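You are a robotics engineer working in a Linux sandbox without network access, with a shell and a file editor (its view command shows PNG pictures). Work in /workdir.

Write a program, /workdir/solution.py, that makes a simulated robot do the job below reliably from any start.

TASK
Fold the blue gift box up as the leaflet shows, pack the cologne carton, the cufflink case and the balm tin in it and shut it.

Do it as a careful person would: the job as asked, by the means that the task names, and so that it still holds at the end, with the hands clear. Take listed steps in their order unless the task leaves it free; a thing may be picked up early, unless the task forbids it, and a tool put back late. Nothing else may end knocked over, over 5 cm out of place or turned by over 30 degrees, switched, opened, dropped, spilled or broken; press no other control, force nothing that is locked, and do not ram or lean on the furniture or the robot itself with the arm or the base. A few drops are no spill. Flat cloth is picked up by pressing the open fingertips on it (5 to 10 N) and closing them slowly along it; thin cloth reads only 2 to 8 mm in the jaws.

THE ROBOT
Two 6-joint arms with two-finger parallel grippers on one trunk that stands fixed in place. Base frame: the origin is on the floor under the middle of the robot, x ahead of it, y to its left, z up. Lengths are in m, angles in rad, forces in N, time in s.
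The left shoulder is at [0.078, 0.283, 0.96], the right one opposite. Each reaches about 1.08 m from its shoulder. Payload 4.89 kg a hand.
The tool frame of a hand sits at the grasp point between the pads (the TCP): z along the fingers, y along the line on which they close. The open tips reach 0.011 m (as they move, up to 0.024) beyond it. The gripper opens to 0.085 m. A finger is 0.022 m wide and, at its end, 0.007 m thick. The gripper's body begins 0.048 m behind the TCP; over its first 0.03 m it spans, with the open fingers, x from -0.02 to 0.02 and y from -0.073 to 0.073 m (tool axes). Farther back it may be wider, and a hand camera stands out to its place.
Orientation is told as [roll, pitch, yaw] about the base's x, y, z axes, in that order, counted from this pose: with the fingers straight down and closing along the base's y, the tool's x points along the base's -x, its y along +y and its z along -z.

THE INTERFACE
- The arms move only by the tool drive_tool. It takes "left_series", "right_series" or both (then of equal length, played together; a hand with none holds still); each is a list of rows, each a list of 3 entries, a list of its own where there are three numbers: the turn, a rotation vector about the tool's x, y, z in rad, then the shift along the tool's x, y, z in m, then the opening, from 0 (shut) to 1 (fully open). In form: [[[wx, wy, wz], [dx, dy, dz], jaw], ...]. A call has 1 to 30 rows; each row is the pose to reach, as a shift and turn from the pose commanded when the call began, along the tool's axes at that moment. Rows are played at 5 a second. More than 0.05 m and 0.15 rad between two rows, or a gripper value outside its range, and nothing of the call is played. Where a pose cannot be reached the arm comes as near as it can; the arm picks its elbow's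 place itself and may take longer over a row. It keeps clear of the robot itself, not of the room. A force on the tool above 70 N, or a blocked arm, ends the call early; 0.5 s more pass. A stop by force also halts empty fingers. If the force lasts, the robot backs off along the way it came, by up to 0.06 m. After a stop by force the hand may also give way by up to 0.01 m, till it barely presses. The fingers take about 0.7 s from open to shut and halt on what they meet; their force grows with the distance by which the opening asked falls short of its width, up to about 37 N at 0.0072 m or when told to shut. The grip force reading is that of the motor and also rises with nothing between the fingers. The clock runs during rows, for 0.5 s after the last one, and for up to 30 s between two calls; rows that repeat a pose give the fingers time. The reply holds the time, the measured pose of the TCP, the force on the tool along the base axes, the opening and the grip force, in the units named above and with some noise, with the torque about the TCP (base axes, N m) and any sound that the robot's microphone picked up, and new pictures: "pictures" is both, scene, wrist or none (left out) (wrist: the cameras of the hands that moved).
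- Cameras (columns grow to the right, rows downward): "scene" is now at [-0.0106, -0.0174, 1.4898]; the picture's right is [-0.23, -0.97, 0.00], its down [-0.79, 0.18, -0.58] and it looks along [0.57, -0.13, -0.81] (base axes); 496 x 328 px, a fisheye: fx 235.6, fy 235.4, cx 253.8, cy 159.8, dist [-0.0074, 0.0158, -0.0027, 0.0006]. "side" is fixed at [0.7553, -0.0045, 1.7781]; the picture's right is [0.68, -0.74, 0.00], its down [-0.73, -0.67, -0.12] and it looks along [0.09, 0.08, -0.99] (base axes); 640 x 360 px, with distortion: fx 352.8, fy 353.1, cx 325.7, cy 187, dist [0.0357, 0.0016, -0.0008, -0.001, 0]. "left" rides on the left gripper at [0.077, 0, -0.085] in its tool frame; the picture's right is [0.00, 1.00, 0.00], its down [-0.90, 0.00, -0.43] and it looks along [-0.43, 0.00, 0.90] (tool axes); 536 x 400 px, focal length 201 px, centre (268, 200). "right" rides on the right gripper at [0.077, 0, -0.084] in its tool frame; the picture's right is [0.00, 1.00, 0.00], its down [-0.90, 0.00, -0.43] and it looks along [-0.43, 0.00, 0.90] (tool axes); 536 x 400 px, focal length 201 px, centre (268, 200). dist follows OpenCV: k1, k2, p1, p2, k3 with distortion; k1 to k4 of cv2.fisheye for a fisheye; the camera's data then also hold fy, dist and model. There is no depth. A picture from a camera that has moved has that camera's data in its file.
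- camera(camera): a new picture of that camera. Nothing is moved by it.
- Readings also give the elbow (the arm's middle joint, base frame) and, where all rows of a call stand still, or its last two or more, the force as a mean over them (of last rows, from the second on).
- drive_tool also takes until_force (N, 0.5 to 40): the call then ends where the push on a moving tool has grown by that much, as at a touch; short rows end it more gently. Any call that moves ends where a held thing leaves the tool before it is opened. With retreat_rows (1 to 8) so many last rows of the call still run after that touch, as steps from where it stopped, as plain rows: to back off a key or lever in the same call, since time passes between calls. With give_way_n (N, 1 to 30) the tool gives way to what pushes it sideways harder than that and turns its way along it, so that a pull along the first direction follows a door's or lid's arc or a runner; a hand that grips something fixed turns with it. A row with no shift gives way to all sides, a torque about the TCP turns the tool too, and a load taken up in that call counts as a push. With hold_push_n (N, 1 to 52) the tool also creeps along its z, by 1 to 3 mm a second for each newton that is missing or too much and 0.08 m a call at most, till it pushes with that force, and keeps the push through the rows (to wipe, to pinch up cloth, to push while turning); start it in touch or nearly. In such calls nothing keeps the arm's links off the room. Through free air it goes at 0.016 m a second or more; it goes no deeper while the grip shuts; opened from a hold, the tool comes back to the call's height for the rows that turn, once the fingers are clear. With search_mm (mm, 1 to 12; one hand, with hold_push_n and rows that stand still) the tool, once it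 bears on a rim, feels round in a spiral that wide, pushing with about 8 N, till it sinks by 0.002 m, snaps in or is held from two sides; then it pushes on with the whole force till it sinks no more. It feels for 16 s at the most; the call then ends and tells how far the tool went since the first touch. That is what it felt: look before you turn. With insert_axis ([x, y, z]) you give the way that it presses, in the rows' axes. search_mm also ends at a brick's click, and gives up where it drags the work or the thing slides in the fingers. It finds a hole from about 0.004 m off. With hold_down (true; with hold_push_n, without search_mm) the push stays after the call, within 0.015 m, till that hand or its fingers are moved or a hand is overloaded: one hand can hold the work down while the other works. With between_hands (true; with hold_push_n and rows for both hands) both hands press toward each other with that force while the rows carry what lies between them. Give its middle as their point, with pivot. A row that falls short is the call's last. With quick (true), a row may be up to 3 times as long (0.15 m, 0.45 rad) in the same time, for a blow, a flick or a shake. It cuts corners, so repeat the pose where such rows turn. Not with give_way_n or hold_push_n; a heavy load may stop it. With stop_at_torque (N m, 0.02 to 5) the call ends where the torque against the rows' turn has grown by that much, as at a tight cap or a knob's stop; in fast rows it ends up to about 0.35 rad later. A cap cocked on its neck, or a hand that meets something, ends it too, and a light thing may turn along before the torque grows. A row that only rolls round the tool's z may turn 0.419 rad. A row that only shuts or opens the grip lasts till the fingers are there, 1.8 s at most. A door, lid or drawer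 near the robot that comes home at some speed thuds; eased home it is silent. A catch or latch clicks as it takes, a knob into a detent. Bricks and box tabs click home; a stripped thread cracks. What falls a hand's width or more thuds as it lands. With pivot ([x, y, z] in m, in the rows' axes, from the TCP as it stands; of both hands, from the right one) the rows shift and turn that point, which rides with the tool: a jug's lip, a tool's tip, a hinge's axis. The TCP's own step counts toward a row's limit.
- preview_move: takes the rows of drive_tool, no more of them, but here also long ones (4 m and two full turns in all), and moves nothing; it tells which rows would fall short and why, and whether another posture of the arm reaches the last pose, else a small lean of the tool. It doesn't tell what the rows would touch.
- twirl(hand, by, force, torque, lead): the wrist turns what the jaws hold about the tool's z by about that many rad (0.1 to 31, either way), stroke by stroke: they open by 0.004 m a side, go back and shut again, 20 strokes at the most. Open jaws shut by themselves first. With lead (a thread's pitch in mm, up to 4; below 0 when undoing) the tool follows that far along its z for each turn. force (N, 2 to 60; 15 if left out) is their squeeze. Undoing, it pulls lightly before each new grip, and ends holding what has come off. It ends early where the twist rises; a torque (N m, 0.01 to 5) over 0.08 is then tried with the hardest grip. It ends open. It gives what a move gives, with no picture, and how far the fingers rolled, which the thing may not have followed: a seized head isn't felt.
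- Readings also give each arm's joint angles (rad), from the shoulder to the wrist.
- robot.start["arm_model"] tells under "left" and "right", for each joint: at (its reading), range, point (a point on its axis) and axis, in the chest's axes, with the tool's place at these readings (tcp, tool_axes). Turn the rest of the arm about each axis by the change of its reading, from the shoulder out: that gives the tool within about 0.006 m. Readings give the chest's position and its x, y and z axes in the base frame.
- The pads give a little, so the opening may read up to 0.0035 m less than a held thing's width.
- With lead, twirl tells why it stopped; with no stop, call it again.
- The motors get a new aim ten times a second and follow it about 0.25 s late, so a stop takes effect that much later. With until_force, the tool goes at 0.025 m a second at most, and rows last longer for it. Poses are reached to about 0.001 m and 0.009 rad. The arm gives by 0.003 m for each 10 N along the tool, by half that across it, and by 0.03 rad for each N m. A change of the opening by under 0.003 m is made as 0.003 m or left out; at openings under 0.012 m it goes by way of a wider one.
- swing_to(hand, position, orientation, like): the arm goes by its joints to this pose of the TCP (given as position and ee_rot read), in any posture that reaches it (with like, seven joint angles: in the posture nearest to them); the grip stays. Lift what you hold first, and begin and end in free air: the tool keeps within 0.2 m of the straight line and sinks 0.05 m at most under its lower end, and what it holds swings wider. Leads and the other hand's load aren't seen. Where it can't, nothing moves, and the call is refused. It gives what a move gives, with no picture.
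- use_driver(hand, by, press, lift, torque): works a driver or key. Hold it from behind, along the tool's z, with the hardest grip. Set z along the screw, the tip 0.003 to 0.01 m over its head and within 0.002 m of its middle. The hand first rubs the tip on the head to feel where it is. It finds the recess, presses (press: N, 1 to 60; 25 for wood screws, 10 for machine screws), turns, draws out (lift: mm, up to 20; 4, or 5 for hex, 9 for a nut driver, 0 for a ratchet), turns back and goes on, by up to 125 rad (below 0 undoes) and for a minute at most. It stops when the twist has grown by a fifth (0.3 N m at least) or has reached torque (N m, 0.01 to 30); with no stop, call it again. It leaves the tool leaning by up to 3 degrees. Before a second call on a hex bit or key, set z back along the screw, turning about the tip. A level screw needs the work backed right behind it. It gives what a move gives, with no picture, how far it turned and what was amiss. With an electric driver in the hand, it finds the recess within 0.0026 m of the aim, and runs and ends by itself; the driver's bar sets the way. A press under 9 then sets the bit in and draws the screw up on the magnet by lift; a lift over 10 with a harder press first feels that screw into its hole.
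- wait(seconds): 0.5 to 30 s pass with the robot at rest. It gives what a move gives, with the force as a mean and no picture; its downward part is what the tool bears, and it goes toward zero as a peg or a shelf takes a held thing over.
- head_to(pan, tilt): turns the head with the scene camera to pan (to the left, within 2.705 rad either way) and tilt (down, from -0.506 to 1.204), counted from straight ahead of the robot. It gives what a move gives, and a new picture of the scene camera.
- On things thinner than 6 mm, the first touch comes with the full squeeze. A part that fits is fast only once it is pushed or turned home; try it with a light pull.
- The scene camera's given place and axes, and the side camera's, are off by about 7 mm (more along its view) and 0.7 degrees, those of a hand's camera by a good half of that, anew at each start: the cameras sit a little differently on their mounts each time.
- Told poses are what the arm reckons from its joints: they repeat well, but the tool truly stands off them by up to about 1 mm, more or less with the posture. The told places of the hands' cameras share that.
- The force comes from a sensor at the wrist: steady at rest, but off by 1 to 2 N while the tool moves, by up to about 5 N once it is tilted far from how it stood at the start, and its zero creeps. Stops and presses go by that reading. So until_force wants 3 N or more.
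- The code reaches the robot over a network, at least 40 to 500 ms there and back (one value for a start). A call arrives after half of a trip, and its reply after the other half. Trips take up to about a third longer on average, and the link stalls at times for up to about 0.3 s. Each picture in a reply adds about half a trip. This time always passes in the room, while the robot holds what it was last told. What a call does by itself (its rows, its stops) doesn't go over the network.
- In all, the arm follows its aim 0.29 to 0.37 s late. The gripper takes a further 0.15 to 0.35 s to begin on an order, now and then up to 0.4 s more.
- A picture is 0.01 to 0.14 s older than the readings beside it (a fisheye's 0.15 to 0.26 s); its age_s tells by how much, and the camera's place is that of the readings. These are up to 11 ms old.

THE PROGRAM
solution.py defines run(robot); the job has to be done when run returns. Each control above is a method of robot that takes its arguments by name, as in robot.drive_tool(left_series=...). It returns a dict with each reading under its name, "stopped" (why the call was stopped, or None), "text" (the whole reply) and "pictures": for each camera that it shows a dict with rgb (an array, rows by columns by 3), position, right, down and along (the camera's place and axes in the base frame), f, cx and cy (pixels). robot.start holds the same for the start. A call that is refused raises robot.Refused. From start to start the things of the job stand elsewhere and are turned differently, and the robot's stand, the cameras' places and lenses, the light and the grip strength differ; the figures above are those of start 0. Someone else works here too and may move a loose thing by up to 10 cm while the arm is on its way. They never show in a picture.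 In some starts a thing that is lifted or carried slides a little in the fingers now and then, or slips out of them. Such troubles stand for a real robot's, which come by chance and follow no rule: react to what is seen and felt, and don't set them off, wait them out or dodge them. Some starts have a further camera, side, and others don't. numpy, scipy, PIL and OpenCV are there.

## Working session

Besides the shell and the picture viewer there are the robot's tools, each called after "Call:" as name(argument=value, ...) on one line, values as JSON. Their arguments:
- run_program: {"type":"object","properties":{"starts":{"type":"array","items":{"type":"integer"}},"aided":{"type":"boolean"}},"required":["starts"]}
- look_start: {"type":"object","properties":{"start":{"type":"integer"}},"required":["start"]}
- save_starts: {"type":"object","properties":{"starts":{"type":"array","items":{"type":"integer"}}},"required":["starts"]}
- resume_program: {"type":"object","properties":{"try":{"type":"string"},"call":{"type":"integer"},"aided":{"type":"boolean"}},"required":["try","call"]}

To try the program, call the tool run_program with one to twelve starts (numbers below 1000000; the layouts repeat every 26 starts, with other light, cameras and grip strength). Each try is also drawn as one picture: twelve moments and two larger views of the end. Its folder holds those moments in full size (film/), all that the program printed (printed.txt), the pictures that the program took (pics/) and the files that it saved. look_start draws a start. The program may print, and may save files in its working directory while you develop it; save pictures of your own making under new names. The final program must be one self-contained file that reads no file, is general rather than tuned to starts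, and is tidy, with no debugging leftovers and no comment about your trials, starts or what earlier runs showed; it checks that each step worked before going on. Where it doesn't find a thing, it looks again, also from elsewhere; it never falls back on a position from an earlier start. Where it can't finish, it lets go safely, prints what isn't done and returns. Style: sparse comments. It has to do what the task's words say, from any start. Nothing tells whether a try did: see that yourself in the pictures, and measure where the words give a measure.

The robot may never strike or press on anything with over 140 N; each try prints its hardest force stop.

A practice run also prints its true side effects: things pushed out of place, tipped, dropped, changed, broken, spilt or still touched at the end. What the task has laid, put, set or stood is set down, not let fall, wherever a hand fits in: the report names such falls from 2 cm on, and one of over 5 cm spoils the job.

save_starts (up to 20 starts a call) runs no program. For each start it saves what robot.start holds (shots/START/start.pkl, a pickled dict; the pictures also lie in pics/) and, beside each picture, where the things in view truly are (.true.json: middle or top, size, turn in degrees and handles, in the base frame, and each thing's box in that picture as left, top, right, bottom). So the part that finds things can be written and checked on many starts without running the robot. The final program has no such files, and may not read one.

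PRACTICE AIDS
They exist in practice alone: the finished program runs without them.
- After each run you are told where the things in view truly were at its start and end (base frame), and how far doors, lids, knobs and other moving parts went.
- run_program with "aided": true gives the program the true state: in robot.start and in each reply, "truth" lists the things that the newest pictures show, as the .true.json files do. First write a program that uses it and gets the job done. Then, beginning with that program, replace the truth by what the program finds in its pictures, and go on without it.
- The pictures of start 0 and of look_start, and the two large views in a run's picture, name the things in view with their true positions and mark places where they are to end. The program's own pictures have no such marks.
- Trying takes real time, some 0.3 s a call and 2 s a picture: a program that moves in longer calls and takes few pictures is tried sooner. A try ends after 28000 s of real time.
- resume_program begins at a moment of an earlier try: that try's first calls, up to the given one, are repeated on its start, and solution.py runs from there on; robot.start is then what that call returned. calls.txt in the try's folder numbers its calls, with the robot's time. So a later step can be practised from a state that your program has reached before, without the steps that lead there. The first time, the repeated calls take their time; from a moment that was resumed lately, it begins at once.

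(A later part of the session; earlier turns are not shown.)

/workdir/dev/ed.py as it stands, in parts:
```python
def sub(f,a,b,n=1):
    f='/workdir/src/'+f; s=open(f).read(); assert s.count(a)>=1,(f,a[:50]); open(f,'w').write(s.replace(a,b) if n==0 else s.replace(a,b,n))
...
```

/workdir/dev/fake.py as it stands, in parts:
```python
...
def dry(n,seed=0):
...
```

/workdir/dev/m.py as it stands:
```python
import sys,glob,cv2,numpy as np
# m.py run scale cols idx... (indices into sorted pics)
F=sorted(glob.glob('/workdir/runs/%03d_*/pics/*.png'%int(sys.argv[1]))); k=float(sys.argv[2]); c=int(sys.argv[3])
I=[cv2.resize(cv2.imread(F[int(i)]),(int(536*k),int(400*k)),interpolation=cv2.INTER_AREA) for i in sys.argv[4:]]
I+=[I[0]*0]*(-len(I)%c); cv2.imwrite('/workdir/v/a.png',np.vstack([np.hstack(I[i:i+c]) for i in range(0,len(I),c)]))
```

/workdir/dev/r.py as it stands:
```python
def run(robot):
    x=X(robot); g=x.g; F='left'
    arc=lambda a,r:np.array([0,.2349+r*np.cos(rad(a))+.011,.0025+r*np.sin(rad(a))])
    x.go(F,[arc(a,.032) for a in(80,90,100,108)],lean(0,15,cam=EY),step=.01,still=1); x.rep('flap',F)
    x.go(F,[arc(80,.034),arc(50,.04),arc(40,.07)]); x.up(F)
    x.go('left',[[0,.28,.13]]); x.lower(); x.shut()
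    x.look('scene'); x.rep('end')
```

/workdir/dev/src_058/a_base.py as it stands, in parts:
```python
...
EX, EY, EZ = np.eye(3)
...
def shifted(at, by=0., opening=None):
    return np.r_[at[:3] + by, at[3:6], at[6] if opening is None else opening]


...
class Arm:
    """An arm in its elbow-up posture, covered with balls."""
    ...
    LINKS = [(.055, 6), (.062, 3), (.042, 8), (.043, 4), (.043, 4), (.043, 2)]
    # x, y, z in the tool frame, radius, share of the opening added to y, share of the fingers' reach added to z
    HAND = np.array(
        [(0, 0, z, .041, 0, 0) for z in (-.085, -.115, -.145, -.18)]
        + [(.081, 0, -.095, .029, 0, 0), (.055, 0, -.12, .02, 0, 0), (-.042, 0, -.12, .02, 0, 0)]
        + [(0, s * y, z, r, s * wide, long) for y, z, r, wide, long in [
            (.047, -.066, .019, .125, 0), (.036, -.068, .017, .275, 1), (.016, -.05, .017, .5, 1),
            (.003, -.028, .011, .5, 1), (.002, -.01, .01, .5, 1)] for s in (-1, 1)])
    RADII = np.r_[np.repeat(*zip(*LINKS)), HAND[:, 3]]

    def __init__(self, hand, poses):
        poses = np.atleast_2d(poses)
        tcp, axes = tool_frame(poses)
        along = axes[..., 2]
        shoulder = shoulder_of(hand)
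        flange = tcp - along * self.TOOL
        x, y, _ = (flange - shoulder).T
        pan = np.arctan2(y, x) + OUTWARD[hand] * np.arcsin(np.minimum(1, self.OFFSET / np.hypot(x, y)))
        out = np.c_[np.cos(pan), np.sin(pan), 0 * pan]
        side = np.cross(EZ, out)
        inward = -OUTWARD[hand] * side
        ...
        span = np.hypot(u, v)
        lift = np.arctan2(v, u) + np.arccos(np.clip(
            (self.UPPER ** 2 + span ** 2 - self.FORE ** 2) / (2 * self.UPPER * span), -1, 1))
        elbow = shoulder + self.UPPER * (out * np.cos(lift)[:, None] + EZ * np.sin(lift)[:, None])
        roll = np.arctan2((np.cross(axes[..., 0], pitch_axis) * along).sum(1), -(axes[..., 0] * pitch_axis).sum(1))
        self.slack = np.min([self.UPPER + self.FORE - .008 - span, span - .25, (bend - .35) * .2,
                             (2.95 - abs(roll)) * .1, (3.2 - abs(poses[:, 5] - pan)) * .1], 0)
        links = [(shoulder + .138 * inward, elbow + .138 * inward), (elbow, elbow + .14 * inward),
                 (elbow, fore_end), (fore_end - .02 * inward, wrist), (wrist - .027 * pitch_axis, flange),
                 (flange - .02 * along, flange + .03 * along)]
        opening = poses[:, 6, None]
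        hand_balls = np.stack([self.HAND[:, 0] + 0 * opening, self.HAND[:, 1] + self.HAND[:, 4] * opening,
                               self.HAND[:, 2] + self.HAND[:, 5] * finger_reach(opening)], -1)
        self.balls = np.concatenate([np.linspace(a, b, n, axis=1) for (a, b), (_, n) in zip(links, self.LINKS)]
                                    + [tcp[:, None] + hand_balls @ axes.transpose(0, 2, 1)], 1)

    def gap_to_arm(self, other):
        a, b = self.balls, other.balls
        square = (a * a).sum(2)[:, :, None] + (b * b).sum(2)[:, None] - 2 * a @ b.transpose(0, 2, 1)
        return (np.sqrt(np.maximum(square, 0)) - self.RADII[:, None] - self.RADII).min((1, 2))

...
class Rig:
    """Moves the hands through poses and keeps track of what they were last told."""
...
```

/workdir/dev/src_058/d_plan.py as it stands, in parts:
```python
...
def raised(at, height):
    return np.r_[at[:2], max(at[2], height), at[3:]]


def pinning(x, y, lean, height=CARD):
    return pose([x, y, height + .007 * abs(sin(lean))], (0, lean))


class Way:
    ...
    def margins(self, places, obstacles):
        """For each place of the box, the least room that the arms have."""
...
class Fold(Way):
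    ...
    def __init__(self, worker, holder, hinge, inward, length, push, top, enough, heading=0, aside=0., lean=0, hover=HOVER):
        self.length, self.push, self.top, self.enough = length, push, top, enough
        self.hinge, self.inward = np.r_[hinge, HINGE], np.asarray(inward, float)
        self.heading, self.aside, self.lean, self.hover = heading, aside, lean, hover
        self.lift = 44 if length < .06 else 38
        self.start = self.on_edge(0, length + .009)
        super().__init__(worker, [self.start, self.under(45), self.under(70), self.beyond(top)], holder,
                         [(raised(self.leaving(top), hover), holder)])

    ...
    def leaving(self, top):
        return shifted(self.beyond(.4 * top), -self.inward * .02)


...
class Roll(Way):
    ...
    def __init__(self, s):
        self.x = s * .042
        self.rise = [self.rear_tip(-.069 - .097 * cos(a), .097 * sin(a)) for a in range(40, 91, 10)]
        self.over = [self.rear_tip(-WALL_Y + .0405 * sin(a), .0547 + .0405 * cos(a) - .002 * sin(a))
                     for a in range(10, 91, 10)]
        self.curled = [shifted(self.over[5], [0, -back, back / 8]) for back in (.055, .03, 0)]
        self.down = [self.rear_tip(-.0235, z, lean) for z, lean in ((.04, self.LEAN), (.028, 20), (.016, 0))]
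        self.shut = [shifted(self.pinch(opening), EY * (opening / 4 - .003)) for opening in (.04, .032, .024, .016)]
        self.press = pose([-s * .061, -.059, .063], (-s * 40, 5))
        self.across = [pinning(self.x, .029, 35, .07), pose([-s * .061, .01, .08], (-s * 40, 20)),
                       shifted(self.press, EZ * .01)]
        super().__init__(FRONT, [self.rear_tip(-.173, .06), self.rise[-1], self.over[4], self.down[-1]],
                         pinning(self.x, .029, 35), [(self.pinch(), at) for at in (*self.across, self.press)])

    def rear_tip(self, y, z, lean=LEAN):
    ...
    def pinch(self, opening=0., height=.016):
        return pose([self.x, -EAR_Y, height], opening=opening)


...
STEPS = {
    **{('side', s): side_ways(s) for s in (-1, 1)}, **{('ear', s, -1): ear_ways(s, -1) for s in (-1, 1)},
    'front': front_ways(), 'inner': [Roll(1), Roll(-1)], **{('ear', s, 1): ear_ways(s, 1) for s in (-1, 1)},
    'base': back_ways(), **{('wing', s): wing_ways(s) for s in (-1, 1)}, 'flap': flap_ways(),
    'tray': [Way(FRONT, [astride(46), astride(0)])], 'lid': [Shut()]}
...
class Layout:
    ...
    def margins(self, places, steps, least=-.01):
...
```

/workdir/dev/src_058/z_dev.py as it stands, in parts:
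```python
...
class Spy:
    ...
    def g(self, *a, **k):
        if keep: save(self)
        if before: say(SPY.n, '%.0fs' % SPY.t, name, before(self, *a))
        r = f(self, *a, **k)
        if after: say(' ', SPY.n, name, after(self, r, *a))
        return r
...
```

```bash
cd /workdir && cat dev/dry dev/fake.py | head -150
```

```text
#!/bin/sh
export OMP_NUM_THREADS=1 OPENBLAS_NUM_THREADS=1; cd /workdir; A=${1:-0}
timeout 560 python3 dev/fake.py $(seq $A $((A+12))) > /tmp/f1 2>&1 & timeout 560 python3 dev/fake.py $(seq $((A+13)) $((A+25))) > /tmp/f2 2>&1; wait; cat /tmp/f1 /tmp/f2 | cut -c1-260
"""kinematic dry run: python3 dev/fake.py starts..."""
exec(open('/workdir/dev/t5.py').read().split("if __name__")[0])
import traceback
EV=[]
class FR:
    class Refused(Exception): pass
    def __init__(s,n): s.start=start(n)
    def wait(s,seconds): ST['t']+=seconds; return s.start
    def head_to(s,**k): return s.start
ST={}
def play(self,hand,rows,pictures=None,**o):
    ST['t']+=.2*len(rows)+1; ST['n']+=1+len(rows)//31
    a=Arm(hand,rows); ST['leaf']=min(ST['leaf'],a.gap_to_things(self.obstacles).min()); ST['arm']=min(ST['arm'],a.gap_to_arm(Arm(OTHER[hand],self.pose[OTHER[hand]])).min()); ST['slack']=min(ST['slack'],a.slack.min()); a.slack.min()<-.001 and EV.append('!%s%.0f'%([f.name for f in traceback.extract_stack() if f.name not in ('play','move','must','follow','h')][-1],a.slack.min()*1e3))
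    d=np.diff(np.vstack([self.pose[hand],rows]),axis=0); t,ax=tool_frame(np.vstack([self.pose[hand],rows]))
    assert np.linalg.norm(np.diff(t,axis=0),axis=1).max()<.05 and Rotation.from_matrix(ax[:-1].transpose(0,2,1)@ax[1:]).magnitude().max()<.15,'rows'
    self.pose[hand]=rows[-1].copy(); return True
Rig.play=play
_m=Rig.measured
Rig.measured=lambda s,h,o=None: s.pose[h].copy() if h in s.pose else _m(s,h,o)
def feel(s,h,way,f,lim,free=None):
    if f==24: s.clicks+=2
    ST['F']=way*0; return f
Rig.feel=feel
Rig.width=lambda s,h: (.0094 if s.pose[h][6]<.001 else s.pose[h][6]+.0025) if h in s.pose else .085
Worker.view=lambda s,c: (ST.__setitem__('p',ST['p']+1))
Worker.locate=lambda s,g,*a: True

Worker.box_in_place=lambda s,*a: True
Worker.in_hand=lambda s,*a: np.zeros(3)
def fit(*a,**k): return 1.
Rig.wait=lambda s,t: ST.__setitem__('t',ST['t']+t)
REST={'front':42,'base':46,'flap':54,'back':46,'lid':92}
def scan(box,views,p): box.angles[p]=REST.get(p,94 if p[0]=='side' else -30 if p[0]=='ear' and box.angles[p]<10 else 96)
_le=Job.lift_edge
def le(s,*a): _le(s,*a); return True
Job.lift_edge=le
def tr(cls,name,f):
    g=getattr(cls,name)
    def h(s,*a,**k):
        EV.append(f(s,*a)); return g(s,*a,**k)
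    setattr(cls,name,h)
tr(Mover,'drag_gift',lambda s,g,*a:'drag-'+g.name[1]); tr(Mover,'carry',lambda s,g,h,a,*b:'carry-'+g.name[1]+h[0]+('%d'%np.degrees(np.hypot(*a[3:5])) if a[3:5].any() else ''))
tr(Mover,'slide_box',lambda s,r:'slide'); tr(Job,'lock_front',lambda s:'LOCK');tr(Job,'lower_tray',lambda s:'TRAY'); tr(Job,'shut',lambda s:'SHUT')
def dry(n,seed=0):
    ST.update(t=0,n=0,p=0,leaf=1,arm=1,slack=1); EV.clear(); t0=time.time()
    j=Job(FR(n)); j.box,j.leaflet,j.table,G=world(n); 
    for g in j.gifts: g.place=[k for k in G if k.name==g.name][0].place
    if seed:
        r=np.random.default_rng(seed*100+n); g=j.gifts[r.integers(3)]
        for _ in range(99):
            p=g.place+np.r_[turned([r.uniform(.04,.1),0],r.uniform(0,7)),0,r.uniform(-.5,.5)]
            if j.table.depth(p[:2])>.04 and cKDTree(np.vstack([j.clutter(g),j.leaflet.cloud()])[:,:2]).query(g.cloud(p)[:,:2])[0].min()>.015: g.place=p; break
    j.layout=Layout(j.table,j.leaflet,j.box); j.rig.obstacles=j.layout.obstacles
    for h in HANDS: j.rig.pose[h]=j.aside(h)
    j.survey=lambda: None; j.draw_back=lambda: EV.append('RETRY')
    try: j.do(); res='ok'
    except Trouble as e: res='TROUBLE %s @%s'%(e,[f.name for f in traceback.extract_tb(e.__traceback__) if len(f.name)>2][2:])
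    print(n,res,' '.join(EV),'| %ds %dc %dp leaf%.0f arm%.0f sl%.0f cpu%.0f'%(ST['t'],ST['n'],ST['p'],ST['leaf']*1e3,ST['arm']*1e3,ST['slack']*1e3,time.time()-t0),flush=True)
    return j
if __name__=='__main__':
    for a in sys.argv[1:] or range(26): dry(int(a)%26,int(a)//26)
```

```bash
cd /workdir && cp -r src dev/src_059 && rm -f dev/src_059/r.py && python3 - <<'E'
exec(open('dev/ed.py').read())
sub('a_base.py' if False else 'a_base', "x","x") if False else None
E
cat dev/ed.py
```

```text
def sub(f,a,b,n=1):
    f='/workdir/src/'+f; s=open(f).read(); assert s.count(a)>=1,(f,a[:50]); open(f,'w').write(s.replace(a,b) if n==0 else s.replace(a,b,n))
def between(f,a,b,new):
    f='/workdir/src/'+f; s=open(f).read(); i=s.index(a); j=s.index(b,i) if b else len(s); open(f,'w').write(s[:i]+new+s[j:])
```

```bash
cd /workdir && python3 - <<'E'
exec(open('dev/ed.py').read())
sub('a_base.py',"(fore_end - .02 * inward, wrist)","(fore_end - .028 * inward, wrist)")
sub('a_base.py',"""    RADII = np.r_[np.repeat(*zip(*LINKS)), HAND[:, 3]]
""","""    RADII = np.r_[np.repeat(*zip(*LINKS)), HAND[:, 3]]
    # The robot lets its hands come close, but holds the links of its arms apart.
    IS_LINK = np.arange(len(RADII)) < len(RADII) - len(HAND)
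    APART = RADII[:, None] + RADII + .01 * np.outer(IS_LINK, IS_LINK)
""")
sub('a_base.py',"- self.RADII[:, None] - self.RADII).min((1, 2))","- self.APART).min((1, 2))")
sub('d_plan.py',"""[(self.pinch(), at) for at in (*self.across, self.press)])""","""
                         [(self.pinch(), at) for at in (*self.across, shifted(self.press, -EZ * .006))])""")
sub('d_plan.py',"pinning(self.x, .029, 35), \n","pinning(self.x, .029, 35),\n")
E
dev/dry 0
```

```text
0 ok carry-or35 carry-ul slide carry-or35 carry-al35 LOCK TRAY carry-ol carry-al carry-ul SHUT | 1121s 334c 59p leaf15 arm2 sl3 cpu21
1 ok slide carry-ol20 carry-al35 LOCK TRAY carry-ol carry-al carry-ul SHUT | 1023s 309c 53p leaf48 arm2 sl11 cpu15
2 ok carry-ul slide drag-o drag-a LOCK TRAY carry-ol carry-al carry-ul SHUT | 1047s 312c 54p leaf26 arm2 sl-1 cpu19
3 ok slide LOCK TRAY carry-or carry-al carry-ul SHUT | 956s 285c 47p leaf40 arm2 sl33 cpu14
4 ok carry-ul slide drag-o drag-o carry-ar45 LOCK TRAY carry-ol20 carry-ol carry-ar carry-ul SHUT | 1101s 329c 58p leaf31 arm2 sl9 cpu19
5 ok carry-ul LOCK TRAY carry-ol carry-ar carry-ul SHUT | 965s 291c 48p leaf21 arm2 sl16 cpu10
6 ok carry-ul slide drag-o carry-al35 LOCK TRAY carry-or carry-al carry-ul SHUT | 1049s 315c 55p leaf37 arm2 sl13 cpu19
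7 ok slide LOCK TRAY carry-or carry-al carry-ul SHUT | 975s 288c 47p leaf31 arm2 sl15 cpu14
8 ok carry-ul slide carry-ol20 LOCK TRAY carry-ol carry-al carry-ul SHUT | 1031s 311c 53p leaf41 arm2 sl16 cpu16
9 ok slide carry-al20 drag-o LOCK TRAY carry-ol carry-al carry-ul SHUT | 1023s 305c 52p leaf16 arm2 sl9 cpu15
10 ok carry-ar slide carry-ol45 LOCK TRAY carry-ol carry-ar carry-ul SHUT | 1068s 315c 53p leaf1 arm2 sl7 cpu21
11 ok carry-ul slide LOCK TRAY carry-or carry-al carry-ul SHUT | 993s 298c 50p leaf48 arm2 sl23 cpu16
12 ok carry-ar20 carry-or35 carry-ol20 LOCK TRAY carry-ol carry-ar carry-ul SHUT | 1036s 314c 54p leaf13 arm2 sl10 cpu11
13 ok slide LOCK TRAY carry-ol carry-ar carry-ul SHUT | 986s 292c 47p leaf24 arm2 sl19 cpu13
14 ok carry-ul slide carry-ol35 carry-al35 LOCK TRAY carry-ol carry-al carry-ul SHUT | 1049s 320c 56p leaf48 arm2 sl7 cpu18
15 ok slide carry-ar20 LOCK TRAY carry-ol carry-ar carry-ul SHUT | 990s 297c 50p leaf15 arm2 sl14 cpu15
16 ok carry-ul slide carry-or35 carry-ar35 LOCK TRAY carry-ol carry-ar carry-ul SHUT | 1047s 318c 56p leaf36 arm2 sl5 cpu18
17 ok carry-ol20 carry-ar20 LOCK TRAY carry-ol carry-ar carry-ul SHUT | 1006s 302c 51p leaf48 arm2 sl12 cpu10
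18 ok carry-ul slide carry-al20 LOCK TRAY carry-ol20 carry-ol carry-al carry-ul SHUT | 1059s 319c 55p leaf48 arm2 sl9 cpu18
19 ok drag-u carry-ul drag-u slide carry-ul slide carry-ar35 drag-o drag-o LOCK TRAY carry-or35 carry-or carry-al carry-ul SHUT | 1164s 350c 65p leaf42 arm2 sl7 cpu28
20 ok carry-ul slide carry-al35 carry-ol45 LOCK TRAY carry-ol carry-al carry-ul SHUT | 1090s 326c 56p leaf48 arm2 sl9 cpu20
21 ok slide carry-ar35 LOCK TRAY carry-or20 carry-ol carry-ar carry-ur SHUT | 1009s 304c 52p leaf30 arm2 sl11 cpu14
22 ok slide LOCK TRAY carry-or carry-ar carry-ur SHUT | 940s 283c 47p leaf48 arm2 sl7 cpu16
23 ok LOCK TRAY carry-or carry-al carry-ul SHUT | 939s 280c 45p leaf48 arm2 sl17 cpu9
24 ok slide LOCK TRAY carry-ol carry-ar carry-ul SHUT | 956s 286c 47p leaf48 arm2 sl8 cpu14
25 ok carry-ul slide carry-or45 carry-ol19 LOCK TRAY carry-ol carry-ar carry-ul SHUT | 1103s 326c 56p leaf25 arm2 sl5 cpu20
```

```bash
cd /workdir && cat > /tmp/d7.py <<'E'
exec(open('/workdir/dev/fake.py').read().split("if __name__")[0])
_p=Rig.play
def p2(self,hand,rows,**o):
    a=Arm(hand,rows); g=self.obstacles.query(a.balls)[0]-Arm.RADII
    if g.min()<.016:
        i,k=np.unravel_index(g.argmin(),g.shape)
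        print('  leaf %.0f ball %d row %d/%d'%(g.min()*1e3,k,i,len(rows)),hand,[f.name for f in traceback.extract_stack() if f.name not in ('play','move','must','follow','h','p2')][-3:],rows[i]*[1e3,1e3,1e3,57,57,57,1e3])
    return _p(self,hand,rows,**o)
Rig.play=p2
for n in (10,12):
    j=dry(n); print(j.box.place*[1e3,1e3,1e3,57.3], j.leaflet.place*[1e3,1e3,1e3,57.3], j.layout.margins(j.box.place[None],STEPS))
E
python3 /tmp/d7.py
```

```text
Traceback (most recent call last):
  File "/tmp/d7.py", line 1, in <module>
    exec(open('/workdir/dev/fake.py').read().split("if __name__")[0])
    ~~~~^^^^^^^^^^^^^^^^^^^^^^^^^^^^^^^^^^^^^^^^^^^^^^^^^^^^^^^^^^^^^
  File "<string>", line 2
    exec(open('/workdir/dev/t5.py').read().split("
                                                 ^
SyntaxError: unterminated string literal (detected at line 2)
```

```bash
cd /workdir && cat src/b_box.py
```

```text
CARD = .003
HINGE = CARD / 2
SIDE_X, WALL_Y, EAR_Y, WING_X, LID_Y, FLAP_Y = .0914, .064, .0606, .087, .1171, .2349


def rectangle(x0, x1, y0, y1):
    return [(x0, y0), (x1, y0), (x1, y1), (x0, y1)]


def blank_panels():
    """For each panel: its parent, a point of its crease, its way out from there and its outline, in mm."""
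    panels = {
        'base': (None, (0, 64), (0, -1), rectangle(-91.4, 91.4, -64, 64)),
        'front': ('base', (0, -64), (0, -1), rectangle(-93, 93, -117.2, -64)),
        'top': ('front', (0, -117.2), (0, -1), rectangle(-89, 89, -124, -117.2)),
        'inner': ('top', (0, -124), (0, -1), [(-86, -174.9), (86, -174.9), (88, -124), (-88, -124)]),
        'back': ('base', (0, 64), (0, 1), rectangle(-91.5, 91.5, 64, 117.1)),
        'lid': ('back', (0, 117.1), (0, 1), rectangle(-88, 88, 117.1, 234.9)),
        'flap': ('lid', (0, 234.9), (0, 1), [(-82, 234.9), (82, 234.9), (71, 279.5), (-71, 279.5)])}
    ear = np.array([(95, 60.6), (142.5, 60.6), (142.5, 101), (132.5, 120.6), (95, 120.6)])
    wing = np.array([(87, 124.5), (95, 126), (104, 130.5), (114, 141), (123, 156), (131.8, 173), (131.8, 211),
                     (87, 228)])
    for s in (-1, 1):
        panels['side', s] = ('base', (s * 91.4, 0), (s, 0), rectangle(s * 91.4, s * 144.3, -60.8, 60.8))
        panels['wing', s] = ('lid', (s * 87, 0), (s, 0), wing * [s, 1])
        for end in (-1, 1):
            panels['ear', s, end] = (('side', s), (0, end * 60.6), (0, end), ear * [s, end])
    return panels


def prism(outline, height, corners=8):
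    outline = [np.array(p, float) for p in outline]
    while len(outline) < corners:
        k = np.argmax(np.linalg.norm(np.roll(outline, -1, 0) - outline, axis=1))
        outline.insert(k + 1, (outline[k] + outline[(k + 1) % len(outline)]) / 2)
    return np.array([[(*p, z) for p in outline] for z in (0, height)])


class Thing:
    """Convex prisms at a place. Its paint is what its colour map reads on their bottoms, tops and sides."""
    paint = (1, 1, 1)

    def __init__(self, name, colour, prisms):
        self.name, self.colour, self.own = name, colour, np.array(prisms)
        self.place = None
        self.angles = {}

    def looks(self, which, face):
        return np.array([*self.paint, 0.])[face.clip(max=2)]

    def shape(self, angles):
        return self.own

    def prisms(self, place=None, angles=None):
        return points_at(self.place if place is None else place, self.shape({**self.angles, **(angles or {})}))

    def cloud(self, place=None, angles=None, spacing=.012):
        """Points all over the upper faces and round the lower outlines."""
        points = []
        for low, high in self.prisms(place, angles):
            middle = high.mean(0)
            rings = int(np.linalg.norm(high - middle, axis=1).max() / spacing) + 2
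            for ring in [low] + [middle + (high - middle) * share for share in np.linspace(0, 1, rings)]:
                for a, b in zip(ring, np.roll(ring, -1, 0)):
                    points.append(np.linspace(a, b, int(np.linalg.norm(b - a) / spacing) + 1, endpoint=False))
        return np.vstack(points)


class Box(Thing):
    """Angles are in degrees from flat. That of the base tilts the tray and leaves the back wall where it is."""
    PANELS = blank_panels()

    def __init__(self):
        super().__init__('box', 'blue', [prism(np.array(p[3]) / 1000, CARD) for p in self.PANELS.values()])
        self.angles = dict.fromkeys(self.PANELS, 0.)
        outlines = (self.own[:, 0, :, :2] * 1000).astype(np.float32)
        creased = [[sum(cv2.pointPolygonTest(other, middle, True) > -.5 for other in outlines) > 1
                    for middle in (outline + np.roll(outline, -1, 0)) / 2] for outline in outlines]
        self.paint = np.c_[np.ones((len(outlines), 2)), creased, np.zeros(len(outlines))]

    def looks(self, which, face):
        """Faces and creases are blue, cut edges are not."""
        return self.paint[which, face]

    def shape(self, angles):
        angles = {**angles, 'back': angles['back'] + angles['base']}
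        axes = np.array([(way[1], -way[0], 0) for _, _, way, _ in self.PANELS.values()])
        turns = rot(axes * rad([angles[name] for name in self.PANELS])[:, None])
        frames, prisms = {None: (np.eye(3), np.zeros(3))}, []
        for (name, (parent, crease, _, _)), own, turn in zip(self.PANELS.items(), self.own, turns):
            crease = np.array([crease[0] / 1000, crease[1] / 1000, HINGE])
            above, shift = frames[parent]
            frames[name] = above @ turn, shift + above @ (crease - turn @ crease)
            prisms.append(own @ frames[name][0].T + frames[name][1])
        return np.array(prisms)

    def parts(self, names):
        """Marks these panels and all that hangs on them."""
        marked = {None: False}
        for name, (parent, *_) in self.PANELS.items():
            marked[name] = name in names or marked[parent]
        return np.array([marked[name] for name in self.PANELS])


class Gift(Thing):
    """Lies with its length along its own x."""

    def __init__(self, name, colour, size, paint=(1, 1, 1), round_=False):
        self.round, self.paint, self.set_down = round_, paint, True
        super().__init__(name, colour, [])
        self.lay(size)

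    def lay(self, size):
        self.size = self.length, self.width, self.height = size
        outline = (turned([self.width / 2, 0], np.arange(16) * np.pi / 8) if self.round
                   else rectangle(-self.length / 2, self.length / 2, -self.width / 2, self.width / 2))
        self.own = prism(outline, self.height, 4)[None]

    def across(self, heading):
        """Its size between jaws that stand at this heading."""
        return self.width if abs(np.cos(heading - self.place[3])) > .7 else self.length

    def lays(self):
        """The sizes and turns that it may be mistaken for: it can also lie on its narrow side."""
        if self.round:
            return [(self.size, 0)]
        return [(self.size, 0), (self.size, np.pi / 2), ((self.length, self.height, self.width), 0)]


class Leaflet(Thing):
    """A sheet that leans back along its own y from its foot at the origin."""
    WIDTH, DEPTH, HEIGHT = .42, .144, .269
    paint = (1, 1, 0)

    def __init__(self):
        sheet = prism(rectangle(-self.WIDTH / 2, self.WIDTH / 2, 0, np.hypot(self.DEPTH, self.HEIGHT)), .001, 4)
        super().__init__('leaflet', 'white', [sheet @ rot(EX * np.arctan2(self.HEIGHT, self.DEPTH)).T])


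def cast(prisms, origin, rays):
    """For each ray: how far it goes, which prism it meets, and on which face: bottom 0, top 1, then the sides."""
    far, which, face = np.full(len(rays), np.inf), np.full(len(rays), -1), np.full(len(rays), -1)
    for index, (low, high) in enumerate(prisms):
        middle = (low + high).mean(0) / 2
        size, distance = np.linalg.norm(high - middle, axis=1).max(), np.linalg.norm(middle - origin)
        near = np.flatnonzero(rays @ (middle - origin) > np.sqrt(max(0, distance ** 2 - size ** 2)) - 1e-3)
        up = unit(high[0] - low[0])
        normals = np.vstack([-up, up, unit(np.cross(np.roll(low, -1, 0) - low, up))])
        anchors = np.vstack([low[0], high[0], low])
        normals *= np.sign(((anchors - middle) * normals).sum(1))[:, None]
        slope = rays[near] @ normals.T + 1e-12
        reach = ((anchors - origin) * normals).sum(1) / slope
        entry = np.where(slope < 0, reach, 0)
        first = entry.max(1)
        hit = (first < np.where(slope > 0, reach, np.inf).min(1)) & (first < far[near])
        far[near[hit]], which[near[hit]], face[near[hit]] = first[hit], index, entry[hit].argmax(1)
    return far, which, face
```

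```bash
cd /workdir && sed -i "1s/.*/exec(open('\/workdir\/dev\/fake.py').read().rsplit('if __name__',1)[0])/" /tmp/d7.py && python3 /tmp/d7.py
```

```text
  leaf 13 ball 43 row 6/19 left ['drag', 'travel', 'go'] [ 439.1  460.4 1006.3    0.     0.   -33.9   21.9]
  leaf 15 ball 17 row 15/25 left ['fold_step', 'crease', 'fold'] [573.5 229.7 773.3   9.7  17.4 -29.    0. ]
  leaf 1 ball 17 row 8/9 left ['fold_step', 'crease', 'fold'] [549.5 243.  770.3   9.7  17.4 -29.    0. ]
  leaf 1 ball 17 row 0/5 left ['crease', 'fold', 'stand_down'] [549.5 243.  770.3   9.7  17.4 -29.    0. ]
10 ok carry-ar slide carry-ol45 LOCK TRAY carry-ol carry-ar carry-ul SHUT | 1068s 315c 53p leaf1 arm2 sl7 cpu20
[570.5   5.9 740.  -29.1] [644.7 393.  740.   13. ] [0.]
  leaf 13 ball 17 row 8/9 left ['fold_step', 'crease', 'fold'] [ 749.6  303.4  761.3    2.3    9.7 -103.1    0. ]
  leaf 13 ball 17 row 0/6 left ['crease', 'fold', 'stand_down'] [ 749.6  303.4  761.3    2.3    9.7 -103.1    0. ]
12 ok carry-ar20 carry-or35 carry-ol20 LOCK TRAY carry-ol carry-ar carry-ul SHUT | 1036s 314c 54p leaf13 arm2 sl10 cpu10
[680.7  19.8 740.  -13.6] [782.2 414.7 740.    4.8] [0.]
```

```bash
cd /workdir && python3 - <<'E'
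exec(open('dev/ed.py').read())
sub('d_plan.py',"[(raised(self.leaving(top), hover), holder)])","[(raised(self.leaving(top), height), holder) for height in (0, hover)])")
E
dev/dry 0 | cut -c1-170
```

```text
0 ok carry-or35 carry-ul slide carry-or35 carry-al35 LOCK TRAY carry-or carry-al carry-ul SHUT | 1094s 332c 59p leaf31 arm2 sl3 cpu20
1 ok slide carry-ol20 carry-al35 LOCK TRAY carry-ol carry-al carry-ul SHUT | 1023s 309c 53p leaf48 arm2 sl11 cpu15
2 ok carry-ul slide drag-o drag-a LOCK TRAY carry-ol carry-al carry-ul SHUT | 1049s 314c 54p leaf33 arm2 sl8 cpu18
3 ok slide LOCK TRAY carry-or carry-al carry-ul SHUT | 956s 285c 47p leaf40 arm2 sl33 cpu14
4 ok carry-ul slide drag-o drag-o carry-ar45 LOCK TRAY carry-ol20 carry-ol carry-ar carry-ul SHUT | 1101s 329c 58p leaf31 arm2 sl9 cpu18
5 ok slide LOCK TRAY carry-ol carry-ar carry-ul SHUT | 958s 287c 47p leaf33 arm2 sl16 cpu14
6 ok carry-ul slide drag-o carry-al35 LOCK TRAY carry-or carry-al carry-ul SHUT | 1049s 315c 55p leaf37 arm2 sl13 cpu18
7 ok slide LOCK TRAY carry-or carry-al carry-ul SHUT | 975s 288c 47p leaf31 arm2 sl15 cpu14
8 ok carry-ul slide carry-ol20 LOCK TRAY carry-ol carry-al carry-ul SHUT | 1031s 311c 53p leaf41 arm2 sl16 cpu15
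9 ok slide carry-al20 drag-o LOCK TRAY carry-ol carry-al carry-ul SHUT | 1023s 306c 52p leaf30 arm2 sl9 cpu14
10 ok carry-ar slide carry-ol45 LOCK TRAY carry-ol carry-ar carry-ul SHUT | 1067s 315c 53p leaf13 arm2 sl7 cpu19
11 ok carry-ul slide LOCK TRAY carry-or carry-al carry-ul SHUT | 993s 298c 50p leaf48 arm2 sl23 cpu15
12 ok slide carry-ar20 carry-or35 carry-ol35 LOCK TRAY carry-ol carry-ar carry-ul SHUT | 1067s 321c 56p leaf36 arm2 sl10 cpu14
13 ok slide LOCK TRAY carry-ol carry-ar carry-ul SHUT | 984s 292c 47p leaf37 arm2 sl19 cpu13
14 ok carry-ul slide carry-ol35 carry-al35 LOCK TRAY carry-ol carry-al carry-ul SHUT | 1049s 320c 56p leaf48 arm2 sl7 cpu18
15 ok slide carry-ar20 LOCK TRAY carry-ol carry-ar carry-ul SHUT | 1002s 299c 50p leaf28 arm2 sl14 cpu14
16 ok carry-ul slide carry-or35 carry-ar35 LOCK TRAY carry-ol carry-ar carry-ul SHUT | 1047s 318c 56p leaf36 arm2 sl5 cpu18
17 ok carry-ol20 carry-ar20 LOCK TRAY carry-ol carry-ar carry-ul SHUT | 1006s 302c 51p leaf48 arm2 sl12 cpu9
18 ok carry-ul slide carry-al20 LOCK TRAY carry-ol20 carry-ol carry-al carry-ul SHUT | 1058s 319c 55p leaf48 arm2 sl16 cpu16
19 ok drag-u carry-ul drag-u slide carry-ul slide carry-ar35 drag-o drag-o LOCK TRAY carry-or35 carry-or carry-al carry-ul SHUT | 1164s 350c 65p leaf42 arm2 sl7 cpu27
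20 ok carry-ul slide carry-al35 carry-ol45 LOCK TRAY carry-ol carry-al carry-ul SHUT | 1090s 326c 56p leaf48 arm2 sl9 cpu19
21 ok slide carry-ar35 LOCK TRAY carry-or20 carry-ol carry-ar carry-ur SHUT | 1009s 304c 52p leaf30 arm2 sl11 cpu13
22 ok slide LOCK TRAY carry-or carry-ar carry-ur SHUT | 940s 283c 47p leaf48 arm2 sl7 cpu16
23 ok LOCK TRAY carry-or carry-al carry-ul SHUT | 939s 280c 45p leaf48 arm2 sl17 cpu8
24 ok slide LOCK TRAY carry-ol carry-ar carry-ul SHUT | 956s 286c 47p leaf48 arm2 sl8 cpu12
25 ok carry-ul slide carry-or45 carry-ol19 LOCK TRAY carry-ol carry-ar carry-ul SHUT | 1103s 326c 56p leaf25 arm2 sl5 cpu18
```

```bash
cd /workdir && cat src/c_see.py
```

```text
def ramp(value, low, high):
    return np.clip((value - low) / (high - low), 0, 1)


def sample(image, pixels, outside=0.):
    flat = np.nan_to_num(pixels).astype(np.float32).reshape(-1, 2)
    padded = np.resize(flat, (len(flat) // 512 + 1, 512, 2))
    values = cv2.remap(image, padded, None, cv2.INTER_LINEAR, borderValue=outside)
    return values.reshape(-1)[:len(flat)].reshape(pixels.shape[:-1])


def grid_about(centre, half, cell):
    """Level points, with y growing by rows and x by columns."""
    steps = np.arange(-round(half / cell), round(half / cell) + 1) * cell
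    x, y = np.meshgrid(steps, steps)
    return np.stack([x, y, 0 * x], -1) + centre[:3]


class Camera:
    """What has been learnt of a camera: the error of its mount and how it sees the table's colour."""

    def __init__(self):
        self.mount = np.zeros(6)
        self.wood = np.array([.22, .28])


class View:
    def __init__(self, camera, picture, poses):
        self.camera, self.picture = camera, picture
        self.told_axes = np.array([picture[k] for k in ('right', 'down', 'along')]).T
        self.told_axes = Rotation.from_matrix(self.told_axes).as_matrix()
        self.focal = np.array([picture['f'], picture.get('fy', picture['f'])])
        self.centre = np.array([picture['cx'], picture['cy']])
        self.off_axis = np.linspace(0, 1.45, 600)
        self.radius = np.tan(self.off_axis)
        if picture.get('model') == 'fisheye':
            self.radius = self.off_axis * np.polyval(np.r_[np.array(picture['dist'])[::-1], 1], self.off_axis ** 2)
        self.logs = np.log(picture['rgb'].astype(np.float32) + 8)
        self.maps = {}
        height, width = self.logs.shape[:2]
        self.coarse_rays = self.rays(np.stack(np.meshgrid(np.arange(1.5, width, 4), np.arange(1.5, height, 4)), -1))
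        self.clear = np.ones((height, width), np.float32)
        for hand in HANDS:
            to_ball = Arm(hand, poses[hand]).balls[0] - self.position
            square = (to_ball ** 2).sum(1) - (Arm.RADII * 1.15) ** 2
            self.hide((self.coarse_rays @ to_ball[square > 0].T > np.sqrt(square[square > 0])).any(-1))

    def hide(self, coarse):
        mask = cv2.dilate(coarse.reshape(self.coarse_rays.shape[:2]).astype(np.float32), np.ones((3, 3)))
        self.clear = self.clear * (1 - cv2.resize(mask, self.clear.shape[::-1], interpolation=cv2.INTER_NEAREST))

    def without(self, thing):
        """The same view, less the part that this thing covers."""
        view = copy.copy(self)
        view.hide(cast(thing.prisms(), self.position, self.coarse_rays.reshape(-1, 3))[2] >= 0)
        return view

    @property
    def position(self):
        return self.picture['position'] + self.told_axes @ self.camera.mount[:3]

    @property
    def axes(self):
        return self.told_axes @ rot(self.camera.mount[3:])

    def project(self, points):
        q = (points - self.position) @ self.axes
        angle = np.arctan2(np.hypot(q[..., 0], q[..., 1]), q[..., 2])
        return unit(q[..., :2]) * np.interp(angle, self.off_axis, self.radius, right=99)[..., None] * self.focal \
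            + self.centre

    def rays(self, pixels):
        q = (pixels - self.centre) / self.focal
        angle = np.interp(np.linalg.norm(q, axis=-1), self.radius, self.off_axis)[..., None]
        return np.concatenate([unit(q) * np.sin(angle), np.cos(angle)], -1) @ self.axes.T

    def sees(self, pixels):
        return sample(self.clear, pixels) > .99

    def learn_colours(self, blue_points):
        pixels = self.project(blue_points)
        pixels = pixels[self.sees(pixels)]
        if len(pixels) > 50:
            r, g, b = (sample(self.logs[..., k], pixels) for k in range(3))
            self.camera.wood = np.array([np.median(r - g) + .56, np.median(g - b) + .6])
            self.maps.clear()

    def map(self, colour):
        """About 1 on that colour and 0 on the table."""
        if not self.maps:
            r, g, b = np.moveaxis(self.logs, -1, 0)
            warm, yellow = r - g - self.camera.wood[0], g - b - self.camera.wood[1]
            blue = -(warm + yellow) / 1.16
            around = cv2.medianBlur(self.picture['rgb'][::4, ::4, 1].copy(), 21).astype(np.float32)
            bright = g - np.log(cv2.resize(around, g.shape[::-1]) + 8)
            tint = warm - yellow
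            greyish = ramp(blue, .1, .22) * ramp(blue, .8, .6)
            cream = greyish * ramp(abs(tint), .3, .18) * ramp(bright, -.05, .25)
            self.maps = {
                'blue': blue, 'red': ramp(tint, .05, .65), 'green': ramp(-tint, .03, .42),
                'cream': cream, 'cream and green': np.maximum(cream, greyish * ramp(-tint, .04, .12)),
                'white': ramp(blue, .1, .35) * ramp(blue, .85, .65) * ramp(g - np.median(g), -.3, .1),
                'wood': ramp(abs(blue), .17, .07) * ramp(abs(tint), .16, .08) * ramp(g - np.median(g), -.6, -.3)}
            self.maps = {name: image.astype(np.float32) for name, image in self.maps.items()}
        return self.maps[colour]


def search(thing, views, centre, half, yaws, cell, allowed=None, colour=None):
    """The place near the centre where the pictures best show the thing's faces and none of its colour round them."""
    own = thing.shape(thing.angles)
    middles = own[:, 1].mean(1, keepdims=True)
    shares = np.linspace(0, 1, 2 + 48 // own[:, 1, :, 0].size, endpoint=False)
    border = np.concatenate([own[:, 1] + (np.roll(own[:, 1], -1, 1) - own[:, 1]) * k for k in shares], 1)
    out = unit(border - middles)
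    inner = np.concatenate([border - 1.5 * cell * out, (border + middles)[:, ::3] / 2], 1).reshape(-1, 3)
    outer = (border + 2.5 * cell * out).reshape(-1, 3)
    points = np.vstack([inner[::len(inner) // 150 + 1], outer])
    inside = np.arange(len(points)) < len(points) - len(outer)
    rim, size = int(np.linalg.norm(points[:, :2], axis=1).max() / cell) + 2, 2 * round(half / cell) + 1
    grid = grid_about(centre, (size // 2 + rim) * cell, cell)
    scores = np.zeros((len(yaws), size, size), np.float32)
    level = .7 if thing.colour == 'blue' else .5
    for view in views:
        evidence = (2 * ramp(view.map(colour or thing.colour), level - .2, level + .2) - 1) * view.clear
        layers = {}
        for score, yaw in zip(scores, yaws):
            place = np.r_[centre[:3], yaw]
            spots = points_at(place, points)
            looks = thing.looks(*cast(thing.prisms(place), view.position, unit(spots - view.position))[1:])
            cells = np.round((spots - centre[:3]) / cell).astype(int)
            for sign, chosen in ((1, inside & (looks == 1)), (-1, ~inside & (looks == 0))):
                for i, j, k in cells[chosen & (looks == 1).any()]:
                    if k not in layers:
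                        layers[k] = sample(evidence, view.project(grid + EZ * k * cell))
                    score += layers[k][rim + j:rim + j + size, rim + i:rim + i + size] * float(sign / 2 / chosen.sum())
    spots = grid[rim:-rim, rim:-rim]
    if allowed:
        scores[:, ~allowed(spots)] = -1
    best = np.unravel_index(scores.argmax(), scores.shape)
    return np.r_[spots[best[1:]], yaws[best[0]]], scores.max()


class Edges:
    """Points on the thing's edges that should show in a view, and where across them the picture has these edges."""
    ACROSS = np.arange(-3.75, 4, .5)
    BLUR = np.exp(-((ACROSS[:, None] - ACROSS) / 1.1) ** 2)
    BLUR /= BLUR.sum(0)

    def __init__(self, thing, view, reach, angles=None, parts=None):
        self.view = view
        prisms = thing.prisms(angles=angles)
        index = np.arange(prisms.size // 3).reshape(prisms.shape[:3])
        index = index if parts is None else index[parts]
        a, b = np.r_[index.ravel(), index[:, 0].ravel()], np.r_[np.roll(index, -1, 2).ravel(), index[:, 1].ravel()]
        corners = prisms.reshape(-1, 3)
        spacing = 3 * np.linalg.norm(thing.place[:3] - view.position) / view.focal[0]
        counts = np.round(np.linalg.norm(corners[a] - corners[b], axis=1) / spacing).astype(int)
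        self.a, self.b = np.repeat(a, counts), np.repeat(b, counts)
        self.share = np.concatenate([(np.arange(n) + .5) / max(n, 1) for n in counts])[:, None]
        points = self.points(prisms)
        pixels = view.project(points)
        along = unit(view.project(points + .001 * unit(corners[self.b] - corners[self.a])) - pixels)
        normal = along[:, ::-1] * [1, -1]

        def across(offsets):
            return pixels[keep, None] + normal[keep, None] * np.array(offsets)[:, None]

        keep = np.arange(len(points))
        keep = keep[view.sees(across([-4, 0, 4])).all(1)]
        far, *hits = cast(prisms, view.position, view.rays(across([-.25, .25])).reshape(-1, 3))
        nearest = far.reshape(-1, 2).min(1) - np.linalg.norm(points[keep] - view.position, axis=1)
        keep = keep[(np.ptp(thing.looks(*hits).reshape(-1, 2), axis=1) > .5) & (nearest > -.006)]
        _, *hits = cast(prisms, view.position, view.rays(across(self.ACROSS)).reshape(-1, 3))
        model = thing.looks(*hits).reshape(-1, len(self.ACROSS)) @ self.BLUR
        model -= model.mean(1, keepdims=True)
        shifts = np.arange(-reach - .5, reach + .6, .5)
        line = across(np.arange(shifts[0] + self.ACROSS[0], shifts[-1] + self.ACROSS[-1] + .1, .5))
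        seen = np.mean([sample(view.map(thing.colour), line + k * along[keep, None]) for k in (-1, 0, 1)], 0)
        seen = np.lib.stride_tricks.sliding_window_view(seen, len(self.ACROSS), axis=1)
        match = 1 - (seen - model[:, None]).var(2) / model.var(1, keepdims=True)
        rows = np.arange(len(keep))
        peak = 1 + (match - .15 * abs(shifts) / reach)[:, 1:-1].argmax(1)
        before, top, after = (match[rows, peak + k] for k in (-1, 0, 1))
        shift = shifts[peak] + .5 * np.clip((after - before) / np.maximum(4 * top - 2 * before - 2 * after, 1e-6), -1, 1)
        good = (top > .45) & (seen[rows, peak].max(1) > (.75 if thing.colour == 'blue' else .5))
        strong = model.std(1) > .17
        self.expected, self.found = strong.sum(), (good & strong).sum()
        good &= strong
        keep = keep[good]
        self.a, self.b, self.share, self.normal = self.a[keep], self.b[keep], self.share[keep], normal[keep]
        self.pixels = pixels[keep] + self.normal * shift[good, None]

    def points(self, prisms):
        corners = prisms.reshape(-1, 3)
        return corners[self.a] + (corners[self.b] - corners[self.a]) * self.share

    def misfit(self, prisms):
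        return ((self.view.project(self.points(prisms)) - self.pixels) * self.normal).sum(1)


def fit(thing, views, angles=(), height=False, cameras=(), reaches=(8, 4, 2), still=False):
    """Moves the thing, the named creases and the cameras' mounts onto the edges; gives the share of edges found."""
    spread = np.r_[.03, .03, .03 if height else 1e-6, .3, [12] * len(angles), ([.004] * 3 + [.007] * 3) * len(cameras)]
    spread[:4] *= 1e-5 if still else 1
    prior = np.r_[thing.place, [thing.angles[name] for name in angles], np.zeros(6 * len(cameras))]

    def apply(x):
        values = prior + x * spread
        thing.place = values[:4]
        thing.angles.update(zip(angles, values[4:]))
        for camera, mount in zip(cameras, values[4 + len(angles):].reshape(-1, 6)):
            camera.mount = mount

    def cost(x):
        apply(x)
        prisms = thing.prisms()
        off = np.concatenate([each.misfit(prisms) for each in edges]) / (reach / 3)
        return np.r_[np.sign(off) * np.sqrt(np.log1p(off ** 2)), x]

    x = np.r_[np.zeros(4 + len(angles)), np.ravel([camera.mount for camera in cameras])] / spread
    for reach in reaches:
        edges = [Edges(thing, view, reach) for view in views]
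        x = least_squares(cost, x, ftol=1e-4, max_nfev=15).x
        apply(x)
    edges = [Edges(thing, view, 1.5) for view in views]
    return sum(each.found for each in edges) / max(30, sum(each.expected for each in edges))


def scan(box, views, panel):
    """Sets the crease to the angle at which most of the panel's edges are found."""
    def support(angle):
        edges = [Edges(box, view, 2.5, {panel: angle}, box.parts([panel])) for view in views]
        return sum(1.6 * each.found - .6 * each.expected for each in edges) - .03 * abs(angle - box.angles[panel])

    box.angles[panel] = max(np.arange(-48. if panel[0] == 'ear' else 0., 126, 4), key=support)


def find_blank(box, views):
    tries = [search(box, views, np.array([.7, 0, height]), .55, rad(np.arange(0, 360, 6)), .01)
             for height in np.arange(.62, .87, .04)]
    box.place, score = max(tries, key=lambda each: each[1])
    if score < .45:
        return False
    box.place = search(box, views, box.place, .05, box.place[3] + rad(np.arange(-6, 7, 2)), .004)[0]
    for view in views:
        view.learn_colours(box.cloud())
    return fit(box, views, height=True, reaches=(4, 3, 2)) > .5


class Table:
    """The rectangle that takes in the most wood and the least else."""

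    def __init__(self, views, box):
        cell, half = .008, 90
        grid = grid_about(box.place, half * cell, cell)
        votes = 0
        for view in views:
            card = cv2.dilate(np.float32(sample(view.map('blue'), view.project(grid)) > .75), np.ones((3, 3)))
            votes = votes + sample((2 * view.map('wood') - 1) * view.clear, view.project(grid)) * (1 - card)
        votes = votes.clip(-.6, 1) * (np.linalg.norm(grid - box.place[:3], axis=2) < half * cell)
        best = -np.inf
        for yaw in rad(np.arange(0, 90, 1.)):
            place = np.r_[box.place[:3], yaw]
            turned_grid = points_at(place, grid_about(np.zeros(3), half * cell, cell))
            sums = cv2.integral(sample(votes, (turned_grid - grid[0, 0])[..., :2] / cell))
            limits = [[half - 15, half + 15], [half - 15, half + 15]]
            for axis in (0, 1) * 3:
                low, high = limits[1 - axis]
                profile = sums[high] - sums[low] if axis == 0 else sums[:, high] - sums[:, low]
                limits[axis] = [profile[:half].argmin(), half + profile[half:].argmax()]
            score = profile[limits[1][1]] - profile[limits[1][0]]
            if score > best:
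                best, self.place, self.limits = score, place, (np.array(limits) - half - .5) * cell
        self.wood = best * cell ** 2

    def depth(self, points):
        """How far inside the edges these points lie."""
        local = points_in(self.place, np.asarray(points)[..., :2])
        return np.minimum(local - self.limits[:, 0], self.limits[:, 1] - local).min(-1)


def find_leaflet(leaflet, views, centre):
    def beside_wood(spots):
        wood = np.max([sample(view.map('wood') * view.clear, view.project(spots)) for view in views], 0)
        return cv2.blur(wood, (9, 9)) > .2

    leaflet.place, score = search(leaflet, views, centre, .7, rad(np.arange(0, 360, 4)), .009, beside_wood)
    return score > .3 and fit(leaflet, views, reaches=(10, 5, 3)) > .4
```

```bash
cd /workdir && cat src/m.py && src/mk
```

```text
def main(j):
    j.do()
```

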